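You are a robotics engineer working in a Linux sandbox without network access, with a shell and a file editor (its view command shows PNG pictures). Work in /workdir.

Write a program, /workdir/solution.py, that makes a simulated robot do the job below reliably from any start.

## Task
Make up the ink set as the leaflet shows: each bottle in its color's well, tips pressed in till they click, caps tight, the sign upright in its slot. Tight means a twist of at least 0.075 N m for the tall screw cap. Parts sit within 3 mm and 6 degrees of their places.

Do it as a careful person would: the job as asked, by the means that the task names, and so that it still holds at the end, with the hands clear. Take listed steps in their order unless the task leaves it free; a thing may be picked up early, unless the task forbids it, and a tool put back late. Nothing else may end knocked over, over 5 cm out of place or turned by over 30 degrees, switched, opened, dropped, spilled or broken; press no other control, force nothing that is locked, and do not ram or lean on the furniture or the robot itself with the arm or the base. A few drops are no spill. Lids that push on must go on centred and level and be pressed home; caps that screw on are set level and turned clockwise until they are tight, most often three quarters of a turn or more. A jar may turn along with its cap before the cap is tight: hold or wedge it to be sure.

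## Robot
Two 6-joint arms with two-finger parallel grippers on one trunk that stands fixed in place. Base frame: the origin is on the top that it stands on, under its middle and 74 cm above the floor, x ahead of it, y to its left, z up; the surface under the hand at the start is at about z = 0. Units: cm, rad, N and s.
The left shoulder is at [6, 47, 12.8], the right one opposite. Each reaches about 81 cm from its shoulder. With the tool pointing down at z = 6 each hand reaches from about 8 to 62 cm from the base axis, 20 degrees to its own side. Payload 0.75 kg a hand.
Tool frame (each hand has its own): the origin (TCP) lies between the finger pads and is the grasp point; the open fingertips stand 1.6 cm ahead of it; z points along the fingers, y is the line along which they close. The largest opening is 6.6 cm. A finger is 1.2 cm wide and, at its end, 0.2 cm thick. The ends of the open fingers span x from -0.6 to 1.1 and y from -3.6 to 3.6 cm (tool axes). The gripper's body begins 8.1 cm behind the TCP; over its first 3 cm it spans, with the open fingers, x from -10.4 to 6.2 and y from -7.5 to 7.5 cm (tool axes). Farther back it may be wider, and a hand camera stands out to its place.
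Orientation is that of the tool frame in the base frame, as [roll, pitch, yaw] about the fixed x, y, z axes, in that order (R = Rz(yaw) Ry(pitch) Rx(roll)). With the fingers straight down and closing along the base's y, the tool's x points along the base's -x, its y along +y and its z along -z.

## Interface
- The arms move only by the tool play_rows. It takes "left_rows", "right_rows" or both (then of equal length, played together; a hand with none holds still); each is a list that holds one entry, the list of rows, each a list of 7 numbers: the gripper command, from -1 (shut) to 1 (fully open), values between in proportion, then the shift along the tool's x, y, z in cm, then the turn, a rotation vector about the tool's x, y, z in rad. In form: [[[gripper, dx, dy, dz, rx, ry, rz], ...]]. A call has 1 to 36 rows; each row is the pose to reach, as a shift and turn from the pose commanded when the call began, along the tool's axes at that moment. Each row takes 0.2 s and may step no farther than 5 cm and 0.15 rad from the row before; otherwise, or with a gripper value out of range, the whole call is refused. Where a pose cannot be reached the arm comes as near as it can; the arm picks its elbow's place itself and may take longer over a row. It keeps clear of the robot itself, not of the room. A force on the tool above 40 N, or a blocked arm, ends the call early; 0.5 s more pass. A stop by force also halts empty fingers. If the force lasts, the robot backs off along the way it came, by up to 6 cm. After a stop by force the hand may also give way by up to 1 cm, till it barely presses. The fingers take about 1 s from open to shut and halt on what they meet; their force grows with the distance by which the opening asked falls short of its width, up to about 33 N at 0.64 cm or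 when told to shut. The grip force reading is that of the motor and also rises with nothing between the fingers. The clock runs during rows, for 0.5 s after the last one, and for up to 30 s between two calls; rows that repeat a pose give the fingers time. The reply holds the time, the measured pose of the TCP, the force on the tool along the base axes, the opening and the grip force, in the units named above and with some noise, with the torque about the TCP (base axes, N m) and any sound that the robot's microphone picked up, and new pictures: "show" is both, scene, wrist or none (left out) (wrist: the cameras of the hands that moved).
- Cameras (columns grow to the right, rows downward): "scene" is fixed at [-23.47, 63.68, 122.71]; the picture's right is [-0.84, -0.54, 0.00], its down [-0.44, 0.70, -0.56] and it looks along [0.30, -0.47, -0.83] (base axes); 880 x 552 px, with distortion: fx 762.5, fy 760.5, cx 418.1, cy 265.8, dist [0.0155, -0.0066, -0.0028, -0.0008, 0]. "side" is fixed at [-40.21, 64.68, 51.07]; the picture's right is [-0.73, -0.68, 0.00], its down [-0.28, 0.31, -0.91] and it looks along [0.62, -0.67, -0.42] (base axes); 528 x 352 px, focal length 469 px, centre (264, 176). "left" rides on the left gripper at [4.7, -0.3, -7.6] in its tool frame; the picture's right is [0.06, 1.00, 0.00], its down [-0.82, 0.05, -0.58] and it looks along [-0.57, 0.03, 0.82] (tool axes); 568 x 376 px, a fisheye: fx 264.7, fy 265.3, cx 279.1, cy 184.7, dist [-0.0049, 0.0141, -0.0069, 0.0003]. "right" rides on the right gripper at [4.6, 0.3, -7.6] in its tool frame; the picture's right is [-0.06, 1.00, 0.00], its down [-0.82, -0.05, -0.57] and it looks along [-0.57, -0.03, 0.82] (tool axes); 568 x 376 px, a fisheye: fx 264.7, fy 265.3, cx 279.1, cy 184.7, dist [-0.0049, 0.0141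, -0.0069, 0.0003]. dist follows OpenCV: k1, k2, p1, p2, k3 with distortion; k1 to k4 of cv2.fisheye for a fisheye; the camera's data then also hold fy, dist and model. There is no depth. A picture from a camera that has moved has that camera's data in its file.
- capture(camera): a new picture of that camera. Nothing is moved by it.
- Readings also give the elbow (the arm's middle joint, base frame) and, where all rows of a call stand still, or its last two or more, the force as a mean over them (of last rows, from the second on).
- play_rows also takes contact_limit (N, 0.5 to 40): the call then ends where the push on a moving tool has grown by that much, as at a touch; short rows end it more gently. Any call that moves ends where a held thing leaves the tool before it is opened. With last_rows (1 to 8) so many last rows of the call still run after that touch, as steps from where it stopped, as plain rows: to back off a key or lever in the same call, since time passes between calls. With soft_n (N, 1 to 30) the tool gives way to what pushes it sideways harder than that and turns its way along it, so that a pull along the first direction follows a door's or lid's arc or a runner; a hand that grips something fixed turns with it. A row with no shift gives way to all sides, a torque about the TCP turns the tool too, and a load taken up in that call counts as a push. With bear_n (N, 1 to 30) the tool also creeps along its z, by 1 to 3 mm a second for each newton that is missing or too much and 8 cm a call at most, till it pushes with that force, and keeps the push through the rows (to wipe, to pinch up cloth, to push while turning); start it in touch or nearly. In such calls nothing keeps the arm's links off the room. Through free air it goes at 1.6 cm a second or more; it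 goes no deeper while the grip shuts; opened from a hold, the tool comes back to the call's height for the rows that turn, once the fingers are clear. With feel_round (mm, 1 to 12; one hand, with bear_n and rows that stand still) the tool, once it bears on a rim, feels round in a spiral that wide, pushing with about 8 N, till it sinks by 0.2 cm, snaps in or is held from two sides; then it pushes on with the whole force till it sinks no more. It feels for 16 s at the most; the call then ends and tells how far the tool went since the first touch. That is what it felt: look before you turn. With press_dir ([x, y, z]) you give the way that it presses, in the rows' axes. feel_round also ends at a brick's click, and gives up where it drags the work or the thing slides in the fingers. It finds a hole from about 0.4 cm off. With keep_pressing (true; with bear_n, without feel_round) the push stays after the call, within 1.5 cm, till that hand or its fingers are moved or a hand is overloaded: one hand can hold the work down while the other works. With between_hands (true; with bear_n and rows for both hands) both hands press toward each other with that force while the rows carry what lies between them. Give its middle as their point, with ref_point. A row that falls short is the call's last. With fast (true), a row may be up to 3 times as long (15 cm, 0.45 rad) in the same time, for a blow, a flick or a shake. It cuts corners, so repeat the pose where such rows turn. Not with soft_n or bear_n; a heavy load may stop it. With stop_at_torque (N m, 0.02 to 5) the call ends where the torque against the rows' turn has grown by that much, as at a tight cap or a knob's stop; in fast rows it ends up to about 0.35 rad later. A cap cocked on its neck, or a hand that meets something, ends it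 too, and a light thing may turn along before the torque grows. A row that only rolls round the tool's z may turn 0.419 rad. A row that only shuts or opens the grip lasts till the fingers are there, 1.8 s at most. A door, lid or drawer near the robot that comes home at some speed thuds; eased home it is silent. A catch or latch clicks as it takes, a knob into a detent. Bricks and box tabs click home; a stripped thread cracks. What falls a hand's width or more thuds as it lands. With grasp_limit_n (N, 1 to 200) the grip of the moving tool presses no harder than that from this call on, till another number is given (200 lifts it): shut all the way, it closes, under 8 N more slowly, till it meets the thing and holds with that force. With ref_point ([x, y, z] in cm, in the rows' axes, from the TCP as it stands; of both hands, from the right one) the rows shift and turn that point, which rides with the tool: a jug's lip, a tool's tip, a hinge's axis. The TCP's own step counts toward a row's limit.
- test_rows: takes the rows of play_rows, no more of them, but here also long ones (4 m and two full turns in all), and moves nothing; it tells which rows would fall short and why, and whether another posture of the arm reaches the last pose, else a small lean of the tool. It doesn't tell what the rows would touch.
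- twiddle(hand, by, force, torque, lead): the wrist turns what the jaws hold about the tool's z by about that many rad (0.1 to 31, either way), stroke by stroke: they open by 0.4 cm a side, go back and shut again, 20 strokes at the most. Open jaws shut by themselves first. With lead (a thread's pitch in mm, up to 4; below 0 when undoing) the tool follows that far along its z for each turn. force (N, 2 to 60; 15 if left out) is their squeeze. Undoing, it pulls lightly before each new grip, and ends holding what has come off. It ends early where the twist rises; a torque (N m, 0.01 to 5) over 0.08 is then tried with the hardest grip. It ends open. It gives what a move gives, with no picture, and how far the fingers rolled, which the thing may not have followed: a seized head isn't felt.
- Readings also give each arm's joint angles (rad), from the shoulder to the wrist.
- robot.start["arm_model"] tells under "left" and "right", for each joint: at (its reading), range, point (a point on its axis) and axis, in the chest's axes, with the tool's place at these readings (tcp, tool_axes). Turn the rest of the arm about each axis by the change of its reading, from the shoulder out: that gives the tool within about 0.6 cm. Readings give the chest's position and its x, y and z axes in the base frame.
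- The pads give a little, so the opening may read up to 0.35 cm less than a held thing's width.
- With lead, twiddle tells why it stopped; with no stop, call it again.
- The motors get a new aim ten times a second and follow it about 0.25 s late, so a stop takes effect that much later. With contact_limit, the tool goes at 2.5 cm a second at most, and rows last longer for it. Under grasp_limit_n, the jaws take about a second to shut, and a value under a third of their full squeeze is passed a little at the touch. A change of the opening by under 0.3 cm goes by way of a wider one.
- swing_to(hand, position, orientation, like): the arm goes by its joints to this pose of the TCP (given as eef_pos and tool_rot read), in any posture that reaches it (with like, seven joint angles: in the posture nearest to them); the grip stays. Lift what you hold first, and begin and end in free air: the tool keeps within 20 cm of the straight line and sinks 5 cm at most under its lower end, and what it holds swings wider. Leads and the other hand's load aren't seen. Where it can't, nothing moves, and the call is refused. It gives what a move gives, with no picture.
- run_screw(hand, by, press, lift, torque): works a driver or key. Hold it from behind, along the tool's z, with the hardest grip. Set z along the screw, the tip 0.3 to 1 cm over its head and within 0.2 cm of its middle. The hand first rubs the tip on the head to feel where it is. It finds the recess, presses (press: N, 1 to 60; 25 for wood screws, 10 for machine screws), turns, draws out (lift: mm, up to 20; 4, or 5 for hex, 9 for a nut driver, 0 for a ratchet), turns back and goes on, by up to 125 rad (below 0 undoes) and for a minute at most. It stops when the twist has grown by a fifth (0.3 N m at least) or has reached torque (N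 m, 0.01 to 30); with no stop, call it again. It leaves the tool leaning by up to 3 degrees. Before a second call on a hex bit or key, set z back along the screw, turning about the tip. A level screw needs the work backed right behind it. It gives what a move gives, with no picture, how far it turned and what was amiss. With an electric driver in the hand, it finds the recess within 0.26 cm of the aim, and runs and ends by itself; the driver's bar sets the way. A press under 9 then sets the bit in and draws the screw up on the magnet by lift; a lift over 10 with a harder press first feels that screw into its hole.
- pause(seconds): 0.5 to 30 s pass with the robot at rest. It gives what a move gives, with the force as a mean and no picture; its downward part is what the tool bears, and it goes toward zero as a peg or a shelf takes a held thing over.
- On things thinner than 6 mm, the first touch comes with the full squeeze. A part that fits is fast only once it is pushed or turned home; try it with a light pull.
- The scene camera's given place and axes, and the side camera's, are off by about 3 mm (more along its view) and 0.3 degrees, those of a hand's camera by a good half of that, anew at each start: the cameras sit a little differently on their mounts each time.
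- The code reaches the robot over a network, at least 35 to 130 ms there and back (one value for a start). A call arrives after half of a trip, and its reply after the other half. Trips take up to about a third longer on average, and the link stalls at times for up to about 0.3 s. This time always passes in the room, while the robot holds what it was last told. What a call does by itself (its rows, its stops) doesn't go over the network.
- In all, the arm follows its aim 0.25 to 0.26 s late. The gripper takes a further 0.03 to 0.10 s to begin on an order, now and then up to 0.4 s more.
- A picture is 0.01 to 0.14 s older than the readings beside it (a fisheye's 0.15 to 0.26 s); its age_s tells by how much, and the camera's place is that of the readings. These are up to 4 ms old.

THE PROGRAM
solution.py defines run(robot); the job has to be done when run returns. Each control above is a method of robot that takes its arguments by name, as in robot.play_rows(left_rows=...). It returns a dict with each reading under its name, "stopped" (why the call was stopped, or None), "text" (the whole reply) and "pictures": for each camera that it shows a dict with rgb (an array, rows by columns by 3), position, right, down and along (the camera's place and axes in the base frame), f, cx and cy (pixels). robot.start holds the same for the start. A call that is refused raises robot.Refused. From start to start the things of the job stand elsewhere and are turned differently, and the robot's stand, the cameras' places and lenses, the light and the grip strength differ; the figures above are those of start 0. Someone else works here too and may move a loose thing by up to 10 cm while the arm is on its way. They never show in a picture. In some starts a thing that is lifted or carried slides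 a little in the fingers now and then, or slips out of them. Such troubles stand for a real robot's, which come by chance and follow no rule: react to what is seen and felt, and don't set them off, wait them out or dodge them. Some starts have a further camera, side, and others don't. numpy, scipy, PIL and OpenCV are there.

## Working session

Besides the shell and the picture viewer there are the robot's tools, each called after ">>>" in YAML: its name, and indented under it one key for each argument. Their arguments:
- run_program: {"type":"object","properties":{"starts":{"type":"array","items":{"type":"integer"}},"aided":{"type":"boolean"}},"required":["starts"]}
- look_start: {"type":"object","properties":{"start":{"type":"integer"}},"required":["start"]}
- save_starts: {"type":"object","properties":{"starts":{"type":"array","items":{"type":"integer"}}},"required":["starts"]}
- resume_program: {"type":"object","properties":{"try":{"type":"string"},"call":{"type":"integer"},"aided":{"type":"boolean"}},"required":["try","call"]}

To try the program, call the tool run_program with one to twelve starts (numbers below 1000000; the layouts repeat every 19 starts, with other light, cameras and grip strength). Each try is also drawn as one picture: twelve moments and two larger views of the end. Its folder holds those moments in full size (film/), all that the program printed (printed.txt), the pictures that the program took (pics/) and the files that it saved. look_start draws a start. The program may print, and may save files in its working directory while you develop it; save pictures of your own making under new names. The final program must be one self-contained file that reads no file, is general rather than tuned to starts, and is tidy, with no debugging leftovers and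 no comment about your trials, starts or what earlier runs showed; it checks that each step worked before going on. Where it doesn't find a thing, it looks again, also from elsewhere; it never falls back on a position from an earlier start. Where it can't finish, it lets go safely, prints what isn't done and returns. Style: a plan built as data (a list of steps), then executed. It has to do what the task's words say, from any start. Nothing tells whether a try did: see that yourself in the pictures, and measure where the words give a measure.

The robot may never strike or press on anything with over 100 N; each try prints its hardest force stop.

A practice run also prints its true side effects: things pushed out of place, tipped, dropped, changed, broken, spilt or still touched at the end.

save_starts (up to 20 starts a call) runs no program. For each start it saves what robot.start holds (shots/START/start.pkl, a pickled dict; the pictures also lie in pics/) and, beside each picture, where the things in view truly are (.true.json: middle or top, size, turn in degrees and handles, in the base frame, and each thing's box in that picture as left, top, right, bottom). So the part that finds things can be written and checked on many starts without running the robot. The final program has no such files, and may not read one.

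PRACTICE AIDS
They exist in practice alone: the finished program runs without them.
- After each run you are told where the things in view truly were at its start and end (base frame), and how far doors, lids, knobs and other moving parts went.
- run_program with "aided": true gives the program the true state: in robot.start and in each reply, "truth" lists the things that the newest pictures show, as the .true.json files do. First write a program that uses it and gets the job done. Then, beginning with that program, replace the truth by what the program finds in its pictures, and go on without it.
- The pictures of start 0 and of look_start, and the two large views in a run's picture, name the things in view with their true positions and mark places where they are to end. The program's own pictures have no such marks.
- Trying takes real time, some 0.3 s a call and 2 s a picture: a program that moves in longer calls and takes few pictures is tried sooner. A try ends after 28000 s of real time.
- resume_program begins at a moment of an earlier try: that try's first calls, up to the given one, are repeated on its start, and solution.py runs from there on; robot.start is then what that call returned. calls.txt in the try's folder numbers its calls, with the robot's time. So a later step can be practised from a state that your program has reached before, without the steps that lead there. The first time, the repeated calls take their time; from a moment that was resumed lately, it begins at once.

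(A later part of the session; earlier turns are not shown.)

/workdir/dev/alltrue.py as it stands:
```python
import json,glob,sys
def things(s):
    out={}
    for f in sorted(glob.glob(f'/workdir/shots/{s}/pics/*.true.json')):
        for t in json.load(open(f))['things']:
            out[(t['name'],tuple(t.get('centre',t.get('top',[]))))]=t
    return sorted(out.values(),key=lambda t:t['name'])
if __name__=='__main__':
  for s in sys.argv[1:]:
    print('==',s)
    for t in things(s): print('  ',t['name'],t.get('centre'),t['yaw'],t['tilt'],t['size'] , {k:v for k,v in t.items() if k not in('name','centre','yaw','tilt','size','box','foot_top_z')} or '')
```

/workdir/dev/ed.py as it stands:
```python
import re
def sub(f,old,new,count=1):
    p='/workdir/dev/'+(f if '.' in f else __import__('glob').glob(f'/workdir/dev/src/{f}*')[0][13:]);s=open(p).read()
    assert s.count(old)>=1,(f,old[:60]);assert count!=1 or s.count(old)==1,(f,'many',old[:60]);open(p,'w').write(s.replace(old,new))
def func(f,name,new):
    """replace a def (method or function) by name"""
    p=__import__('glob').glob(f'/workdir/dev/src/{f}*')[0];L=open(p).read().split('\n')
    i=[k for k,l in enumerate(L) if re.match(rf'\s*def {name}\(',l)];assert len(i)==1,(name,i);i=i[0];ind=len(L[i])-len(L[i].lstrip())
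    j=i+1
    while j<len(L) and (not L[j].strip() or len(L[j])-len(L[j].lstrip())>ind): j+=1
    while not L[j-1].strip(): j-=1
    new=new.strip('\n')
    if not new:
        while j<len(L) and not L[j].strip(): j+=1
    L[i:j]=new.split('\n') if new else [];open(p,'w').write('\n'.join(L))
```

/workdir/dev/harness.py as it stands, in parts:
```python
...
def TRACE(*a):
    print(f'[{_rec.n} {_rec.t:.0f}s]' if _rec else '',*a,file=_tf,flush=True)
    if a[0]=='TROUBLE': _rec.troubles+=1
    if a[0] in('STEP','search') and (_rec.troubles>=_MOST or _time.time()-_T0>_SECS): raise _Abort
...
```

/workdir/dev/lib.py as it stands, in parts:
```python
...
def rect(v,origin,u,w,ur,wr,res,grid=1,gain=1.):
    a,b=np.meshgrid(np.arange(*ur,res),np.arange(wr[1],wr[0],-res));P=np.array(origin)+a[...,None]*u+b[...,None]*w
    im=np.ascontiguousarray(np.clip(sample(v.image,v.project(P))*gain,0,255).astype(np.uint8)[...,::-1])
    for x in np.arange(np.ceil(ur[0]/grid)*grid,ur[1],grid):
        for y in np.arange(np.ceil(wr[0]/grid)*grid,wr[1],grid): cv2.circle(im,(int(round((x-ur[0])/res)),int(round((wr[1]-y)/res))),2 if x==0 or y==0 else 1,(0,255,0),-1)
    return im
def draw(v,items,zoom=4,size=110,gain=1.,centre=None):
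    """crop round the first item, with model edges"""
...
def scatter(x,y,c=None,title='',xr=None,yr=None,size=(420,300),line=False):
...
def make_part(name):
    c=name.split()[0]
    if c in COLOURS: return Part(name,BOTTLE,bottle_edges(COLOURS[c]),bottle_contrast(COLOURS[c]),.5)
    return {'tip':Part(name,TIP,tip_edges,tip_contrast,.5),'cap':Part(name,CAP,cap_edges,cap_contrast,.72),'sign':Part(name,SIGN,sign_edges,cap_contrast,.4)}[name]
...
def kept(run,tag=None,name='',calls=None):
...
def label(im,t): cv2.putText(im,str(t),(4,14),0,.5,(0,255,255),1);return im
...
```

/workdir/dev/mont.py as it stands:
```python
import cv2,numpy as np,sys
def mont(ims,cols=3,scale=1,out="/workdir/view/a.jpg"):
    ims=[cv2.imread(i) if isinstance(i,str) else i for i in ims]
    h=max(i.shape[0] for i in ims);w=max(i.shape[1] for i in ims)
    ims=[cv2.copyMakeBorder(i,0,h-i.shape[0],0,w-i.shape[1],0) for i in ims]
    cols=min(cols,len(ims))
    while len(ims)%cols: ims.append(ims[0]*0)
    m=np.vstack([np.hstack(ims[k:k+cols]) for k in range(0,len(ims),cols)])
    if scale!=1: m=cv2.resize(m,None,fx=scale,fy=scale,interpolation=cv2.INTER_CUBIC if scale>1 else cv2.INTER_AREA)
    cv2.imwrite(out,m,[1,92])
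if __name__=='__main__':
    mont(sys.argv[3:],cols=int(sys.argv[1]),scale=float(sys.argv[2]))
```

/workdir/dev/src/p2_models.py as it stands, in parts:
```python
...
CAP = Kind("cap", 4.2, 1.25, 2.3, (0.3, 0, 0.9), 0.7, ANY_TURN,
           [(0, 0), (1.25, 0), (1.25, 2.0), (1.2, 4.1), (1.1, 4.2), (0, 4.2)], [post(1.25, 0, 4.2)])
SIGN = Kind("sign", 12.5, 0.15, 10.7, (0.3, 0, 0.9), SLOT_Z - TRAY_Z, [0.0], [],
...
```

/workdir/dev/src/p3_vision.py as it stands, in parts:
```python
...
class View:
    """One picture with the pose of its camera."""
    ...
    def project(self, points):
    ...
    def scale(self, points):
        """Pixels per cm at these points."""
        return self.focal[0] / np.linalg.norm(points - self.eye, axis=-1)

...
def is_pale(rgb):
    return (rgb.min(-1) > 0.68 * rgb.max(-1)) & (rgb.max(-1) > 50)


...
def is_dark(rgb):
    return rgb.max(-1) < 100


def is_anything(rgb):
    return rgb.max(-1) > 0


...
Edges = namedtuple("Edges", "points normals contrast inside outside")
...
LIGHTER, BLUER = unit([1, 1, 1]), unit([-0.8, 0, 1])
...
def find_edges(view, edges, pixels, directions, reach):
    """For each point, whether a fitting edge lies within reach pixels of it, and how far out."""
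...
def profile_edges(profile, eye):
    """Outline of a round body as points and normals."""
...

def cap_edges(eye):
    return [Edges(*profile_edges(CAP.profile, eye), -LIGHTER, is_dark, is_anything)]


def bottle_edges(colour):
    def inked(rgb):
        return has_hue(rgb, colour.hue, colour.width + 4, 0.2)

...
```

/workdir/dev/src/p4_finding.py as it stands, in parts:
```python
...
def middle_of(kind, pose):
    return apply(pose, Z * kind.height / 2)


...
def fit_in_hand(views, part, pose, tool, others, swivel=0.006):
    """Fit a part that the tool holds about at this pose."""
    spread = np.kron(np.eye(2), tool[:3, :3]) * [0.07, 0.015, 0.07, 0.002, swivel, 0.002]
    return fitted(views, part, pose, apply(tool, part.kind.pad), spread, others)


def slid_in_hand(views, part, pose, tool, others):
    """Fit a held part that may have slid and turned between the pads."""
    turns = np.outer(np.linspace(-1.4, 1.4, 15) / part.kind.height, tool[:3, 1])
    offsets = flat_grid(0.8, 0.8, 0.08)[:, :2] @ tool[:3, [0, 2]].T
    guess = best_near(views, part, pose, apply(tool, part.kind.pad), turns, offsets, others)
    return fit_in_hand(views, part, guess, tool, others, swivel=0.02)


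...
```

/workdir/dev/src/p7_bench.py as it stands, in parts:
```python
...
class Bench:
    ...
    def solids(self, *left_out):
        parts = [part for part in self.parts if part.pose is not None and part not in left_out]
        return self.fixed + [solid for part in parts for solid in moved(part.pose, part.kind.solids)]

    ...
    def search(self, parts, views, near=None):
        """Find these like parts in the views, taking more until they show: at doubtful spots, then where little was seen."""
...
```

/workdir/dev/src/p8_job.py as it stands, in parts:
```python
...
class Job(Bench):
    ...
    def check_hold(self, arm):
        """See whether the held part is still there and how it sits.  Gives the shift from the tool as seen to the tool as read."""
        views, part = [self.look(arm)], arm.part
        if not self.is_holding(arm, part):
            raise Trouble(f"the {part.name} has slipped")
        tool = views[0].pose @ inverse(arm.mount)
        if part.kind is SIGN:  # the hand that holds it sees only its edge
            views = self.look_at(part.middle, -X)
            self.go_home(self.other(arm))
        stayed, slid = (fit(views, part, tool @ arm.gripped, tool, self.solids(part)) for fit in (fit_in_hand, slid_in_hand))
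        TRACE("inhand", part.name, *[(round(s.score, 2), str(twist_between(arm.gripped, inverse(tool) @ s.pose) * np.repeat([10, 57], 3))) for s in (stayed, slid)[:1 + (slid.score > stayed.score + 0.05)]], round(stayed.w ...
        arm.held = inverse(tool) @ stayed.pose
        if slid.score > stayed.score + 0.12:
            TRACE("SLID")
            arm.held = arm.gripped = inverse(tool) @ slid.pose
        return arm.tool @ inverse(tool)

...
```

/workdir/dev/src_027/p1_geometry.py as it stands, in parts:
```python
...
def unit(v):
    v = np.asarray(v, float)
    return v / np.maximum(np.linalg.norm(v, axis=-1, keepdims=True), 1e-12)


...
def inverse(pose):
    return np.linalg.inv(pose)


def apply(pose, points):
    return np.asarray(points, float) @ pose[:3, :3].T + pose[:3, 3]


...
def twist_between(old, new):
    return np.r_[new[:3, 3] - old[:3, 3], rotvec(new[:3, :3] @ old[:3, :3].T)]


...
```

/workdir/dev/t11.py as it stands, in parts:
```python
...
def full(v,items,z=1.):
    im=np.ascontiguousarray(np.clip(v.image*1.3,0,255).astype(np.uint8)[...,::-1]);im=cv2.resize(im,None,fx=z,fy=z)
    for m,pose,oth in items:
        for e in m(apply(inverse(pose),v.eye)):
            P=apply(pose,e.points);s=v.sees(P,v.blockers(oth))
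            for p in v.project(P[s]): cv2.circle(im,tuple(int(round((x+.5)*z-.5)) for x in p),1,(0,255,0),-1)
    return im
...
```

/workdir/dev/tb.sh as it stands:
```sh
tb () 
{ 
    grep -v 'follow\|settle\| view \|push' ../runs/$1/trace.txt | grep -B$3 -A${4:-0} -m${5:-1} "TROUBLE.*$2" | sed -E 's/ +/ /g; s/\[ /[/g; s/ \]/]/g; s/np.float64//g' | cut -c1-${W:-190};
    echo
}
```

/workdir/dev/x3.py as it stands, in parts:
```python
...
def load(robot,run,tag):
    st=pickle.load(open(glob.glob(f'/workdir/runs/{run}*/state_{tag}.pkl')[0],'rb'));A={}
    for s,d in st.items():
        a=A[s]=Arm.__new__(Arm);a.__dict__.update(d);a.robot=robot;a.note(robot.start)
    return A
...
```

```bash
cd /workdir/dev; source tb.sh; W=200 tb 028_start76 'not as it was' 12 22 1; grep -h ' ! ' ../runs/028_start94/trace.txt | cut -c1-220;  W=200 tb 028_start94 'stopped' 4 0 1;  W=200 tb 028_start94 'clear way' 2 0 1; grep -B6 'TROUBLE' ../runs/028_start94/trace.txt | grep 'travel\|PICK' | cut -c1-170
```

```text
[648 1084s] slip [-0.6 0.04 0.34 0.07 -0.09 -0.16]
[649 1085s] travel right 0 6 1.4 [0.79 0.16 1.72 0.54 0.94 2.02]
[651 1090s] tray [-0.53 -0.18] sum [-0.4 -0.29] -0.14
[651 1090s] inhand cap ((0.46), '[-0.01 -0.04 -0.09 -0. 0. -0.]') ((0.79), '[3.02 -0.03 1.91 -0. 5.6 -0.]') 13 err[-0.4 -0.3 1.2] tilt 0/0 err[-0.5 -0.4 1.3] tilt 0/0 
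[651 1090s] SLID
[653 1092s] tray [-0.15 -0.06] sum [-0.55 -0.35] -0.43
[653 1092s] inhand cap ((0.85), '[-0.01 -0.02 0.01 -0. 0.03 -0.]') 13 err[-0.1 1.7 0.7] tilt 1/4 err[-0.2 1.7 0.7] tilt 1/4 
[661 1099s] LOWERED cap [0. 0. 0.] [1.39 0.18 1. -1.2 -0.37 0.77]
[664 1102s] above right 0.0 [0.98 0.49 1.25 -0.06 1.48 -0.02]
[664 1102s] travel right 0 3 1.9 [0.98 0.48 1.11 -0.06 1.63 -2.52]
[667 1113s] tray [0.1 -0.06] sum [-0.46 -0.41] 0.04
[667 1113s] confirm cap 0.21 16 [-0. -0.47 -0.01 0. 0. -0.] err[-0.5 0.3 0.2] tilt 0/0 
[667 1113s] TROUBLE the cap is not as it was
[669 1115s] STEP purple cap tight cpu 134
[669 1115s] travel right 0 0 1.9 [0.1 -0.45 1.9 0. 1.6 0.]
[672 1121s] sighting cap [9.5 -14.35 2.45] L False 0.68 4 err?
[672 1121s] search cap 1 [9.5 -14.35 2.45] 1
[672 1121s] travel left 0 3 1.7 [1.14 0.81 0.75 -0.17 1.15 0.42]
[674 1128s] travel left 3 0 1.9 [0.1 -0.45 1.9 0. 1.6 0.]
[675 1135s] travel right 0 0 1.9 [0.32 0.41 1.61 0.72 1.37 -1.97]
[677 1140s] sighting cap [9.63 -12.14 4.47] L True 0.3 19 err?
[677 1140s] sighting cap [12.09 -4.84 2.45] L False 0.18 25 err?
[677 1140s] sighting cap [9.3 -14.31 3.3] U True 0.12 30 err?
[677 1140s] search cap 1 [-4. -10. 4.22] 0
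[677 1140s] travel right 0 0 1.9 [0.58 0.31 1.7 0.68 1.47 -2.05]
[679 1144s] travel right 0 0 1.9 [0.1 -0.45 1.9 0. 1.6 0.]
[680 1149s] travel left 0 3 1.9 [1.58 0.89 0.69 -0.73 1.61 1.6]
[682 1157s] sighting cap [9.62 -12.05 4.47] L False 0.29 19 err?
[682 1157s] sighting cap [12.09 -4.84 2.45] L False 0.14 33 err?
[682 1157s] search cap 1 [0. 0. 4.22] 0
[682 1157s] travel left 0 0 1.9 [0.1 -0.45 1.9 0. 1.6 0.]
[683 1165s] travel right 0 0 1.9 [0.8 0.56 1.06 0.44 1.61 -1.62]
[685 1171s] tray [-0.22 -0.18] sum [-0.68 -0.59] 0.12
[685 1171s] travel right 0 0 1.9 [0.1 -0.45 1.9 0. 1.6 0.]
[686 1175s] travel left 0 0 1.9 [1.33 -0.02 2.11 -0.4 0.69 0.84]

[110 295s]   ! play_rows {'left hand out of reach, approached as far as the arm can': "row 3 (row 3: the arm would meet the robot's body; short by 1.0 cm and 0.0 rad)"}
[116 302s]   ! play_rows {'left hand out of reach, approached as far as the arm can': "row 3 (row 3: the arm would meet the robot's body; short by 1.2 cm and 0.0 rad)"}
[122 309s]   ! play_rows {'left hand out of reach, approached as far as the arm can': "row 3 (row 3: the arm would meet the robot's body; short by 1.3 cm and 0.0 rad)"}
[128 316s]   ! play_rows {'left hand out of reach, approached as far as the arm can': "row 3 (row 3: the arm would meet the robot's body; short by 1.1 cm and 0.0 rad)"}
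[134 322s]   ! play_rows {'left hand out of reach, approached as far as the arm can': "row 3 (row 3: the arm would meet the robot's body; short by 1.1 cm and 0.0 rad)"}
[168 372s]   ! play_rows {'left hand out of reach, approached as far as the arm can': "row 4 (row 4: the arm would meet the robot's body; short by 0.6 cm and 0.0 rad)"}
[107 288s] PICK red bottle left tilt -38 cost 3.08 [-20.45 28.66 1.41] L -> [-3.4 7. 3.22] U
[107 288s] travel left 0 0 1.9 [2.26 -0.13 2.57 -0.75 1.38 2.53]
[109 294s] confirm red bottle 0.68 10 [-0.14 0.61 -0.08 -0. -0. 0.15] err[-1.3 0.9 0.] tilt 90/90 
[110 295s] ! play_rows {'left hand out of reach, approached as far as the arm can': "row 3 (row 3: the arm would meet the robot's body; short by 1.0 cm and 0.0 rad)"}
[110 295s] TROUBLE the left arm was stopped on its way

[262 499s] STEP yellow bottle in its well cpu 110
[262 499s] PICK yellow bottle left tilt -38 cost 3.26 [-22.5 13.98 1.4] L -> [-3.4 -7. 3.22] U
[262 499s] TROUBLE the left hand has no clear way

[107 288s] PICK red bottle left tilt -38 cost 3.08 [-20.45  28.66   1.41] L -> [-3.4   7.    3.22] U
[107 288s] travel left 0 0  1.9 [ 2.26 -0.13  2.57 -0.75  1.38  2.53]
[113 299s] PICK red bottle left tilt -38 cost 5.08 [-20.46  28.71   1.4 ] L -> [-3.4   7.    3.22] U
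[113 299s] travel left 0 0  1.9 [ 2.26 -0.13  2.57 -0.74  1.38  2.53]
[119 306s] PICK red bottle left tilt -38 cost 7.09 [-20.5   28.65   1.41] L -> [-3.4   7.    3.22] U
[119 306s] travel left 0 0  1.9 [ 2.27 -0.14  2.57 -0.75  1.38  2.52]
[125 312s] PICK red bottle left tilt -38 cost 9.09 [-20.49  28.65   1.41] L -> [-3.4   7.    3.22] U
[125 312s] travel left 0 0  1.9 [ 2.27 -0.14  2.57 -0.75  1.38  2.52]
[131 319s] PICK red bottle left tilt -38 cost 11.09 [-20.48  28.68   1.41] L -> [-3.4   7.    3.22] U
[131 319s] travel left 0 0  1.9 [ 2.27 -0.14  2.58 -0.75  1.38  2.52]
[165 363s] PICK orange bottle left tilt 53 cost 4.08 [-7.94 36.34  1.41] L -> [ 6. 36.  0.] U
[165 363s] travel left 0 0  1.8 [-0.12 -0.37  2.63  0.66  1.2   0.88]
[262 499s] PICK yellow bottle left tilt -38 cost 3.26 [-22.5   13.98   1.4 ] L -> [-3.4  -7.    3.22] U
[265 504s] PICK yellow bottle left tilt -38 cost 5.26 [-22.5   13.98   1.4 ] L -> [-3.4  -7.    3.22] U
```

```bash
cd /workdir/dev && source tb.sh; W=200 tb 028_start80 'not as it was' 3 8 1; W=200 tb 028_start89 'not as it was' 3 8 1; grep -c SLID ../runs/028*/trace.txt | tr '\n' ' '; grep -h -B1 SLID ../runs/028*/trace.txt | grep inhand | sed -E 's/ +/ /g; s/np.float64//g' | cut -c1-200; cat > t18.py <<'E'
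import re,glob,numpy as np,collections,sys
D=collections.defaultdict(list)
for f in sorted(glob.glob(f'/workdir/runs/{sys.argv[1]}*/trace.txt')):
    fitted=False
    for l in open(f):
        if 'PICK' in l: fitted=False
        if 'LOWERED' in l: fitted=True
        m=re.search(r'\[(\d+) .*confirm (\w+ )?(\w+) ([-\d.]+) (\d+)',l)
        if m: D[m.group(3),fitted].append((float(m.group(4)),f.split('start')[1].split('/')[0]+':'+m.group(1)))
for k,v in sorted(D.items()): v.sort();print(k,len(v),'median',v[len(v)//2][0],'lowest',*['%.2f(%s)'%x for x in v[:7]])
E
python3 t18.py 028; cat > t6.py <<'E'
from lib import *
ims=[]
for a in sys.argv[2:]:
  s,c=a.split(':')
  for k in kept(f'{sys.argv[1]}_start{s}',calls=[int(c)]):
    ims.append(label(draw(k.views[-1],[(k.part.edges,k.after)],zoom=1,size=240,gain=1.8),a))
mont(ims,5)
E
```

```text
[456 649s] PICK cap right tilt 15 cost 2.15 [-15.16 -9.07 3.26] U -> [3.39 7.06 8.72] U
[456 649s] travel right 0 0 1.9 [1.28 -0.01 2.07 -0.19 0.94 1.03]
[458 656s] confirm cap 0.08 17 [-2.95 1.75 -0.01 0. 0. 0.01] err? 
[458 656s] TROUBLE the cap is not as it was
[461 659s] STEP green cap tight cpu 102
[461 659s] travel right 0 0 1.9 [0.1 -0.45 1.9 0. 1.6 0.]
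[464 663s] sighting cap [-10.62 -4.63 3.31] U False 0.83 7 err[-0.2 -2.3 0.1] tilt 0/0
[464 663s] search cap 1 [-10.62 -4.63 3.31] 1
[464 663s] travel right 0 3 1.3 [0.77 0.35 1.51 0.53 1.5 -2.06]
[466 670s] tray [0.17 0.04] sum [-0.87 3.79] 0.17
[466 670s] travel right 6 0 1.9 [1.64 0.19 1.91 -0.74 1.25 1.99]
[468 678s] sighting cap [-10.54 -4.72 3.28] U True 0.95 28 err[0.6 -3.2 -0.2] tilt 0/0

[393 658s] travel right 0 0 1.9 [0.1 -0.45 1.9 0. 1.6 0.]
[394 664s] travel left 0 0 1.3 [0.77 0.37 1.52 -0.02 1.15 -0.02]
[396 668s] confirm cap 0.03 17 [2.02 -0.58 0.03 0. 0. 0.04] err? 
[396 668s] TROUBLE the cap is not as it was
[399 672s] STEP green cap tight cpu 107
[399 672s] travel left 0 0 1.9 [0.1 -0.45 1.9 0. 1.6 0.]
[402 675s] sighting cap [13.14 16.11 3.3] U False 0.82 9 err[-1.6 0.1 0.] tilt 0/0
[402 675s] search cap 1 [13.14 16.11 3.3] 1
[402 675s] travel left 0 0 1.9 [0.35 0.37 1.47 0.43 1.56 -2.08]
[404 682s] travel left 0 0 1.9 [1.17 -0.07 2.25 -0.97 0.91 1.77]
[406 690s] sighting cap [13.35 16.13 3.29] U True 0.96 35 err[0.5 0.3 -0.1] tilt 0/0
[406 690s] PICK cap left tilt 0 cost 1.41 [13.35 16.13 3.29] U -> [3.46 7. 8.73] U

../runs/028_start76/trace.txt:9 ../runs/028_start77/trace.txt:4 ../runs/028_start78/trace.txt:3 ../runs/028_start80/trace.txt:5 ../runs/028_start81/trace.txt:2 ../runs/028_start83/trace.txt:2 ../runs/028_start89/trace.txt:4 ../runs/028_start94/trace.txt:0 [651 1090s] inhand cap ((0.46), '[-0.01 -0.04 -0.09 -0. 0. -0. ]') ((0.79), '[ 3.02 -0.03 1.91 -0. 5.6 -0. ]') 13 err[-0.4 -0.3 1.2] tilt 0/0 err[-0.5 -0.4 1.3] tilt 0/0 
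[749 1441s] inhand cap ((0.51), '[-0.37 0.02 -0.13 0. 0.02 0. ]') ((0.74), '[2.91 0.05 1.81 0.01 5.91 0.01]') 13 err[-0.5 -0.2 1.1] tilt 0/1 err[-0.4 -0.5 1. ] tilt 0/1 
[766 1463s] inhand cap ((0.24), '[-0.76 0.01 -0.4 0. 0.05 0. ]') ((0.49), '[ 6.33 0. -6.73 -0. -2.61 -0. ]') 13 err[ 0.2 17.8 0.1] tilt 90/91 err[ 0.1 17.8 1. ] tilt 90/91 
[768 1466s] inhand cap ((0.47), '[ 0.01 -0.02 -0.02 -0.01 -0. -0. ]') ((0.59), '[ 3.07 -0.02 -4.59 -0. 3.43 -0. ]') 15 err[-1.3 7.6 -4. ] tilt 90/89 err[-1.3 7.5 -4. ] tilt 90/89 
[789 1494s] inhand cap ((0.43), '[-0.33 0.06 -0.07 0. -0.02 0. ]') ((0.71), '[0.49 0.02 3.26 0. 2.92 0. ]') 12 err[-0.6 -0.6 2.1] tilt 0/2 err[-0.6 -0.9 2. ] tilt 0/2 
[806 1516s] inhand cap ((-0.05), '[0.04 0.01 0.12 0. 0.02 0. ]') ((0.4), '[ 3.57 -0.01 -2.64 0. -5.13 0. ]') 12 err[-0.6 18.1 -0.9] tilt 90/90 err[-0.6 18.1 -1. ] tilt 90/90 
[911 1874s] inhand cap ((0.48), '[ 0.31 0. 0.04 0. -0.02 0. ]') ((0.69), '[1.78 0.02 0.45 0. 2.48 0. ]') 13 err[-0.7 0.6 -1. ] tilt 0/1 err[-0.7 0.9 -0.8] tilt 0/1 
[927 1895s] inhand cap ((0.03), '[-0.66 0.01 -0.43 -0. -0. -0. ]') ((0.48), '[ 3.88 0. -2.79 0. -2.49 0. ]') 14 err[-1.1 14.4 -1.4] tilt 90/91 err[-1.1 14.4 -0.6] tilt 90/91 
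[949 1925s] inhand cap ((0.49), '[-0.93 0.01 -0.26 0. 0.06 0. ]') ((0.8), '[2.07 0.06 1.28 0.01 5.5 0. ]') 12 err[-1. 0.6 0. ] tilt 0/1 err[-1. -0.4 -0.3] tilt 0/1 
[112 281s] inhand blue bottle ((0.59), '[0.49 0.02 0.65 0.01 0.25 0. ]') ((0.72), '[ 2.47 0.11 -1.88 0.03 1.66 0.02]') 16 err[-0.9 -0.9 -2. ] tilt 0/0 err[-1. -1.6 -2.2] tilt 1/0 
[532 852s] inhand cap ((0.46), '[-0.38 -0.05 0.06 -0. -0.07 0. ]') ((0.66), '[-1.13 -0.07 0.35 -0. -0.93 0. ]') 11 err[-1. -0.1 -0.3] tilt 0/0 err[-0.7 0.1 -0.4] tilt 0/0 
[629 1012s] inhand cap ((0.35), '[-0.12 -0.02 -0.1 -0. -0. -0. ]') ((0.66), '[-1.9 -0.02 0.42 0. -2.3 0. ]') 13 err[-1.4 -1.4 0.9] tilt 1/1 err[-1.3 -1.4 1. ] tilt 1/1 
[679 1092s] inhand cap ((0.45), '[-0.12 -0.03 0.45 -0. -0.1 0. ]') ((0.58), '[-0.56 -0.02 -0.81 0. -3.02 0. ]') 13 err? err? 
[222 431s] inhand yellow bottle ((0.54), '[-0.4 -0. 0.04 -0. 0. -0. ]') ((0.66), '[1.6 0.01 1.14 0.01 2.33 0. ]') 16 err[-0.3 -0.3 0.6] tilt 1/1 err[-0.3 0.1 0.5] tilt 1/1 
[241 450s] inhand yellow bottle ((0.48), '[-0.09 -0. 0.04 0. -0.05 0. ]') ((0.67), '[-1.11 -0.02 -2. -0.01 -1.9 -0.01]') 16 err[-0.4 -1.2 -0.1] tilt 2/1 err[-0.4 -1.2 -0.2] tilt 2/1 
[272 480s] inhand yellow bottle ((0.56), '[ 0.05 -0.01 -0.16 -0.01 -0.03 -0. ]') ((0.68), '[-4.47 -0.06 -0.15 -0.02 -4.01 -0. ]') 16 err[-0.5 -0.3 1. ] tilt 2/1 err[-0.5 -0.3 1.1] tilt 2/1 
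[148 296s] inhand orange bottle ((0.57), '[-0.41 -0.02 0.17 0.01 0.06 -0.01]') ((0.69), '[-1.79 0.07 -0.73 0.02 -2.08 -0.01]') 18 err[ 0.3 0.9 -0.3] tilt 1/1 err[ 0.3 0.4 -0.4] tilt 1/1 
[587 885s] inhand cap ((0.59), '[-0.32 -0.03 -0.15 -0. 0.02 -0. ]') ((0.8), '[2.72 0.01 1.61 0. 5.66 0. ]') 14 err[-0.1 -0.1 1. ] tilt 0/0 err[-0.4 -0.2 0.9] tilt 0/0 
[601 898s] inhand cap ((0.59), '[-0.97 -0. -0.16 -0. 0.04 -0. ]') ((0.71), '[ 1.25 -0.03 -1.64 -0. 2.93 -0. ]') 12 err[ 0.6 -0.2 -0.2] tilt 1/3 err[-0.3 -0.5 -0.6] tilt 1/3 
[704 1063s] inhand cap ((0.62), '[-1.36 -0.04 -0.38 -0. 0.12 -0. ]') ((0.79), '[-0.2 -0.01 1.24 -0. 2.88 -0. ]') 12 err? err? 
[758 1146s] inhand cap ((0.43), '[-0.07 -0.04 -0.05 -0. -0.01 0. ]') ((0.75), '[-1.07 -0.05 -0.85 -0. -2.89 0. ]') 12 err[-1.2 -0.7 1.4] tilt 0/0 err[-1.1 -0.7 1.5] tilt 0/0 
[393 617s] inhand tip ((0.48), '[-0.02 0.02 0.52 0.01 -0.13 0. ]') ((0.61), '[-0.82 -0.02 2.27 0. 0.18 0. ]') 15 err[ 0. -0.5 0.9] tilt 0/0 err[ 0. -0.6 0.3] tilt 0/0 
[680 1097s] inhand cap ((0.46), '[-0.18 0.05 -0.09 0. 0. 0. ]') ((0.69), '[1.21 0.02 1.68 0. 3.06 0. ]') 13 err? err? 
[341 570s] inhand tip ((0.52), '[-0.43 0.03 -0.26 0.01 -0.02 -0.01]') ((0.66), '[-1.74 -0.06 3.22 -0.01 -3.66 0.01]') 16 err[-1.4 -0.2 -0.8] tilt 3/2 err[-1.5 -0.2 -0.3] tilt 3/2 
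[621 1030s] inhand cap ((0.42), '[ 0.03 0.02 0.45 0. -0.07 -0. ]') ((0.64), '[-0.77 -0.02 -0.09 0. -2.39 0. ]') 11 err[-0.2 -1.1 0.1] tilt 0/0 err[-0.3 -1.1 -0.3] tilt 0/0 
[514 878s] inhand cap ((0.49), '[ 0.14 -0.02 0.21 0. -0.02 -0. ]') ((0.7), '[-1.07 -0.04 0.4 0.01 -2.78 -0. ]') 13 err[-0.8 -0.8 0.1] tilt 0/0 err[-0.8 -0.9 -0.1] tilt 0/0 
[567 974s] inhand cap ((0.52), '[-0.31 -0.05 -0.24 -0. 0.01 -0. ]') ((0.76), '[ 1.22 -0.04 1.63 -0. 3.23 -0. ]') 13 err[ 0.3 -0.1 0.3] tilt 0/1 err[ 0.4 -0.5 0.3] tilt 0/1 
[580 988s] inhand cap ((0.02), '[ 0. 0. 0. 0. 0. -0.]') ((0.77), '[-0.23 0. -2.29 0. 2.81 0. ]') 14 err[-0.3 0.3 -1.2] tilt 1/10 err[-0.3 0.3 -1.2] tilt 1/10 
[647 1094s] inhand cap ((0.41), '[-0.13 -0.01 0.34 -0.01 -0.09 -0. ]') ((0.59), '[-1.22 -0.02 0.99 0. -1.18 0. ]') 13 err? err? 
('bottle', False) 106 median 0.6 lowest 0.39(80:53) 0.44(77:107) 0.44(77:53) 0.45(94:58) 0.48(83:59) 0.48(94:175) 0.49(81:116)
('bottle', True) 46 median 0.63 lowest 0.55(83:202) 0.56(94:234) 0.59(83:81) 0.59(94:107) 0.60(76:161) 0.60(76:216) 0.60(76:88)
('cap', False) 84 median 0.61 lowest 0.03(89:396) 0.08(80:458) 0.14(76:826) 0.26(76:904) 0.33(76:824) 0.36(76:624) 0.39(81:675)
('cap', True) 104 median 0.67 lowest 0.21(76:667) 0.22(76:964) 0.28(89:665) 0.29(81:695) 0.31(77:696) 0.35(81:647) 0.38(81:719)
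('sign', False) 10 median 0.6 lowest 0.44(89:763) 0.51(77:729) 0.51(83:717) 0.52(89:765) 0.59(81:726) 0.60(80:809) 0.64(81:728)
('sign', True) 10 median 0.7 lowest 0.67(81:724) 0.68(77:770) 0.69(89:761) 0.70(77:724) 0.70(80:849) 0.70(81:766) 0.70(83:714)
('tip', False) 84 median 0.62 lowest 0.40(81:355) 0.43(77:326) 0.44(83:333) 0.45(76:268) 0.45(77:328) 0.45(81:272) 0.46(76:357)
```

```bash
cd /workdir/dev && cat > t19.py <<'E'
from lib import *
ims=[]
for a in sys.argv[2:]:
  s,c=a.split(':')
  for k in kept(f'{sys.argv[1]}_start{s}',calls=[int(c)]):
    if k.tag=='inhand':
        sl=slid_in_hand(k.views,k.part,k.before,k.extra,[])
        ims.append(label(draw(k.views[-1],[(k.part.edges,k.after),(k.part.edges,sl.pose)],zoom=2,size=170,gain=2.2),a))
    else: ims.append(label(draw(k.views[-1],[(k.part.edges,k.after)],zoom=2,size=170,gain=2.2),a))
mont(ims,4)
E
python3 t19.py 028 76:651 76:949 77:629 77:679 80:587 80:758 89:567 89:580 76:667 76:964 89:665 81:695
```

```text
(no output)
```

View /workdir/view/a.jpg

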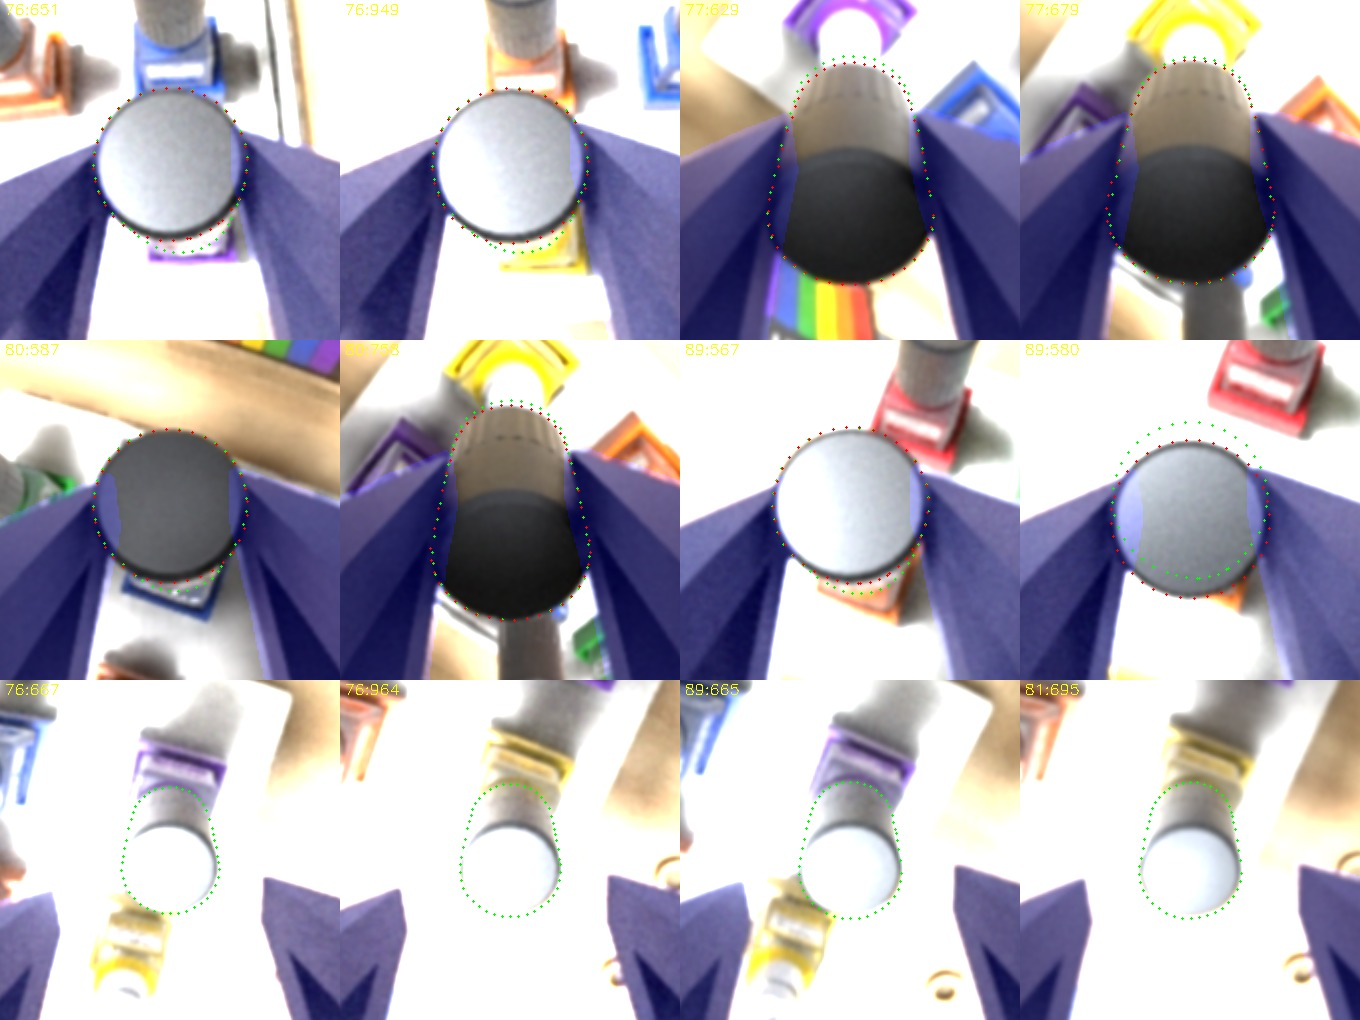

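```bash
cd /workdir/dev && cat > t20.py <<'E'
from lib import *
ims=[]
for r in sorted(glob.glob('/workdir/runs/02[78]*/keep.pkl')):
    r=r.split('/')[-2]
    if len(ims)>=5: break
    for k in kept(r,'confirm','cap'):
        v=k.views[-1];m=middle_of(CAP,k.after);d=unit(v.eye-m)
        if abs(d@k.after[:3,2])<.2 and v.scale(m)>24 and len(ims)<5:
            u=unit(np.cross(k.after[:3,2],d));im=rect(v,k.after[:3,3],u,k.after[:3,2],(-1.6,1.6),(-.6,4.9),.012,.5,2.5);ims.append(label(im,f'{r[-2:]}:{k.n} d{np.linalg.norm(v.eye-m):.1f}'))
for r,c in(('028_start76',667),('028_start89',665)):
    for k in kept(r,calls=[c]): ims.append(draw(k.views[-1],[(k.part.edges,k.after)],zoom=3,size=100,gain=1))
mont(ims,5)
E
python3 t20.py
```

```text
(no output)
```

View /workdir/view/a.jpg

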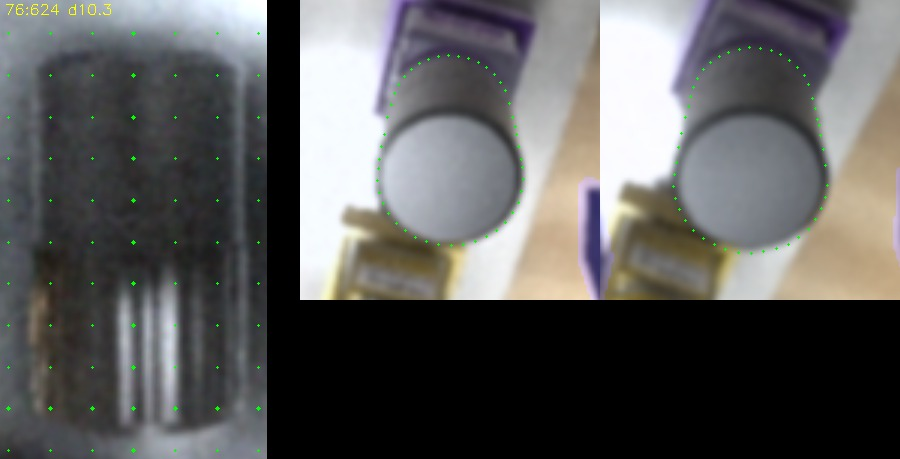

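```bash
cd /workdir/dev && cat > t21.py <<'E'
from lib import *
for r,c in(('028_start76',651),('028_start80',587),('028_start77',629)):
  for k in kept(r,calls=[c]):
    v=k.views[0]
    for pose in(k.after,slid_in_hand(k.views,k.part,k.before,k.extra,[]).pose):
        e=apply(inverse(pose),v.eye);P=cap_edges(e)[0].points;px=v.project(apply(pose,P));print(r,'eye',e,'lowest',P[px[:,1].argmax()],'highest',P[px[:,1].argmin()],px.min(0),px.max(0),'in tool',(inverse(k.extra)@pose)[:3,2:].T.ravel())
    print('mount',(inverse(k.extra)@v.pose)[:3,3])
E
python3 t21.py; W=200 ./tr 028_start76 641 650 'follow| view' 
```

```text
028_start76 eye [ 1.787  0.41  12.134] lowest [1.25 0.   0.  ] highest [-1.2  0.   4.1] [234.322 102.561] [311.028 184.83 ] in tool [ 0.61  -0.    -0.792 -1.312 -0.004  2.938]
028_start76 eye [ 0.953  0.41  12.26 ] lowest [1.2 0.  4.1] highest [-1.2  0.   4.1] [234.317 102.55 ] [311.141 178.801] in tool [ 0.529 -0.    -0.848 -1.009 -0.003  3.138]
mount [ 4.674  0.405 -7.767]
028_start80 eye [ 1.691  0.211 12.181] lowest [1.25 0.   0.  ] highest [-1.2  0.   4.1] [241.369 104.358] [317.956 185.647] in tool [ 0.608 -0.    -0.794 -1.284 -0.003  3.051]
028_start80 eye [ 0.833  0.206 12.279] lowest [1.2 0.  4.1] highest [-1.2  0.   4.1] [241.401 104.661] [318.293 181.049] in tool [ 0.526  0.    -0.85  -0.98   0.001  3.227]
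mount [ 4.774  0.207 -7.652]
028_start77 eye [-4.227  0.367 10.419] lowest [1.2 0.  4.1] highest [-1.245  0.106  0.   ] [234.195  97.576] [317.268 211.904] in tool [ 0.004 -0.    -1.     0.298 -0.002  3.175]
028_start77 eye [-3.98   0.366 10.641] lowest [1.2 0.  4.1] highest [-1.245  0.106  0.   ] [234.598 101.046] [317.047 212.038] in tool [ 0.045  0.    -0.999  0.119 -0.002  3.227]
mount [ 4.571  0.364 -7.225]
[641 1073s] PICK cap right tilt -38 cost 3.03 [4. -26. 2.45] L -> [3.39 -6.98 8.72] U
[641 1073s] travel right 6 0 1.8 [0.94 0.58 1.5 -0.58 1.9 2.54]
[643 1078s] confirm cap 0.61 16 [-2.33 0.63 -0.07 0. -0. 0.09] err[0.3 -0.5 0.4] tilt 90/89 
[645 1080s] confirm cap 0.47 20 [0.15 0.69 0.08 -0. -0. 0.29] err[0.4 0.2 0.5] tilt 90/89 
[645 1080s] settle [0.08 -1.19 -3.82 -0.72 0.41 0.61] 0.8
[646 1081s] settle [1.2 -1.24 -0.59 -0.42 0.08 0.41] 1.7
[647 1082s] settle [-0.12 -0.84 -0.77 -0.31 0.32 0.13] 0.7
[648 1084s] closed cap 2.4
[648 1084s] slip [-0.6 0.04 0.34 0.07 -0.09 -0.16]
[649 1085s] travel right 0 6 1.4 [0.79 0.16 1.72 0.54 0.94 2.02]
```

```bash
cd /workdir/dev && cat > t22.py <<'E'
from lib import *
K_=[]
for r in sorted(glob.glob('/workdir/runs/02[78]*/keep.pkl')):
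    r=r.split('/')[-2];tr=open(f'/workdir/runs/{r}/trace.txt').read().split('\n');first=[];new=False
    for l in tr:
        if ' slip ' in l: new=True
        if 'inhand' in l and new: first.append(int(l[1:].split()[0]));new=False
    for k in kept(r,'inhand',calls=first):
        v=k.views[0];K_.append((k.run,k.n,k.part.name,k.before,k.extra,{a:([] if a=='solids' else b.astype(np.float16) if a in('image','free') else b) for a,b in v.__dict__.items()}))
pickle.dump(K_,open('/tmp/inhand2.pkl','wb'));print(len(K_))
E
python3 t22.py; cat > t23.py <<'E'
from lib import *
def holds(kind):
    for r,n,name,before,tool,d in pickle.load(open('/tmp/inhand2.pkl','rb')):
        if kind in name and not(r=='028_start76' and n>700):
            v=View.__new__(View);v.__dict__.update(d);v.image=v.image.astype(np.float32);v.free=v.free.astype(np.float32);yield r,n,name,before,tool,v
if __name__=='__main__':
  R=[]
  for r,n,name,before,tool,v in holds('cap'):
    e=apply(inverse(before),v.eye);E=cap_edges(e)[0]._replace(inside=is_anything);P=apply(before,E.points);px=v.project(P);d=unit(v.project(P+.01*E.normals@before[:3,:3].T)-px)
    g,o=find_edges(v,E,px,d,np.full(len(px),12.));g&=np.abs(d[:,1])>.75
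    R.append((int(r[-2:]),(np.hypot(*e[:2])-1.25)/np.linalg.norm(e),np.median(o[g&(d[:,1]<0)]),np.median(o[g&(d[:,1]>0)]),(inverse(tool)@v.pose)[2,3]))
  R=np.array(R);c=np.unique(R[:,0],return_inverse=True)[1]
  mont([scatter(R[:,1],R[:,2],c,'upper edge offset px vs slant',yr=(-8,8)),scatter(R[:,1],R[:,3],c,'lower edge',yr=(-8,8)),scatter(R[:,1],R[:,2]+R[:,3],c,'sum',yr=(-8,8)),scatter(R[:,4],R[:,2]+R[:,3],c,'sum vs mount z',yr=(-8,8))],2)
E
python3 t23.py 2>&1 | grep -v -i warn
```

```text
205
```

View /workdir/view/a.jpg

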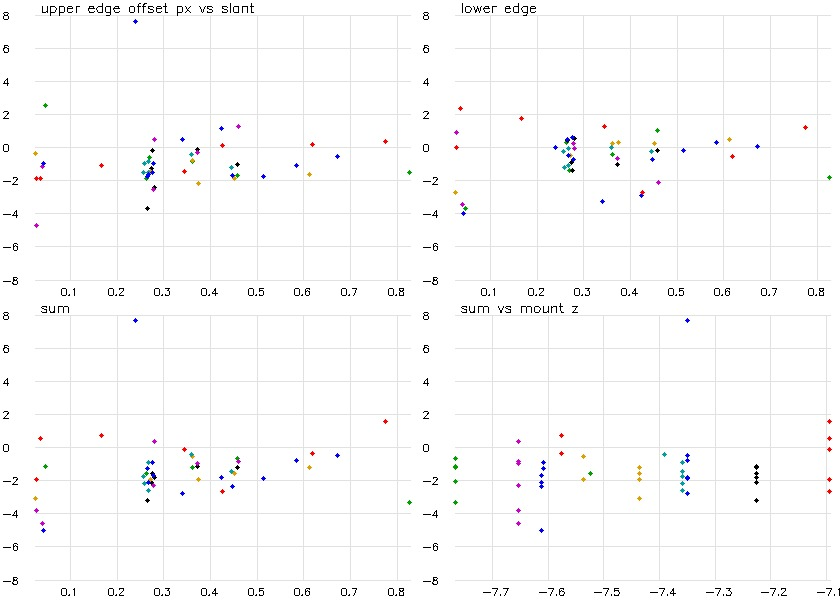

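```bash
cd /workdir/dev && cat > e15.py <<'E'
from ed import *
sub('p2','[(0, 0), (1.25, 0), (1.25, 2.0), (1.2, 4.1), (1.1, 4.2), (0, 4.2)]','[(0, 0), (1.2, 0), (1.24, 2.0), (1.19, 4.1), (1.1, 4.2), (0, 4.2)]')
func('p3','cap_edges','''
def cap_edges(eye):
    """Seen nearly along its axis the cap's wall mirrors what is behind it, and only its top shows."""
    end_on = unit(eye - CAP.radius * unit(eye * (1, 1, 0)))[2] > 0.993
    profile = [(0, 4.0), (1.19, 4.0), *CAP.profile[-3:]] if end_on else CAP.profile
    return [Edges(*profile_edges(profile, eye), -LIGHTER, is_black_or_gleaming, is_anything)]
''')
sub('p3','''def is_anything(rgb):''','''def is_black_or_gleaming(rgb):
    return is_dark(rgb) | is_pale(rgb)


def is_anything(rgb):''')
sub('p8','''        stayed, slid = (fit(views, part, tool @ arm.gripped, tool, self.solids(part)) for fit in (fit_in_hand, slid_in_hand))
''','''        stayed = fit_in_hand(views, part, tool @ arm.gripped, tool, self.solids(part))
        slid = slid_in_hand(views, part, tool @ arm.held, tool, self.solids(part))
''')
sub('p8','''        arm.held = inverse(tool) @ stayed.pose
        if slid.score > stayed.score + 0.12:
            TRACE("SLID")
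            arm.held = arm.gripped = inverse(tool) @ slid.pose
''','''        arm.held = inverse(tool) @ (slid if slid.score > stayed.score + 0.2 else stayed).pose
        slid.score > stayed.score + 0.2 and TRACE("SLID")
''')
E
python3 e15.py; cat > t24.py <<'E'
from t23 import *
for kind in sys.argv[1:]:
  R=[]
  for r,n,name,before,tool,v in holds(kind):
    p=make_part(name);a=fit_in_hand([v],p,before,tool,[]);b=slid_in_hand([v],p,before,tool,[])
    t=[(twist_between(inverse(tool)@before,inverse(tool)@s.pose)*np.repeat([10,57],3))[[0,2,4]] for s in(a,b)];R.append([*t[0],a.score])
    if b.score-a.score>.12: print('  ',r[-2:],n,name,'%.2f %.2f'%(a.score,b.score),t[0].round(1),t[1].round(1))
  print(kind,len(R),np.mean(R,0),np.std(R,0))
E
(python3 t24.py cap tip > /tmp/a.txt & python3 t24.py bottle > /tmp/b.txt; wait); cat /tmp/a.txt /tmp/b.txt
```

```text
   67 954 cap 0.59 0.77 [-0.4 -0.2  0. ] [-0.  -1.6  0. ]
   80 587 cap 0.64 0.80 [-0.2 -0.2  0. ] [ 0.4 -2.   0.3]
cap 49 [-0.011 -0.034 -0.001  0.722] [0.403 0.46  0.069 0.076]
   81 393 tip 0.48 0.61 [-0.   0.5 -0.1] [-0.8  2.3  0.1]
tip 64 [ 0.05   0.138 -0.042  0.534] [0.37  0.321 0.047 0.098]
   57 296 yellow bottle 0.48 0.61 [-0.  -0.  -0.2] [ 0.  -1.  -1.3]
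   77 112 blue bottle 0.59 0.72 [0.5 0.7 0.3] [ 2.5 -1.9  1.6]
bottle 79 [ 0.073 -0.114 -0.054  0.561] [0.432 0.435 0.154 0.066]
```

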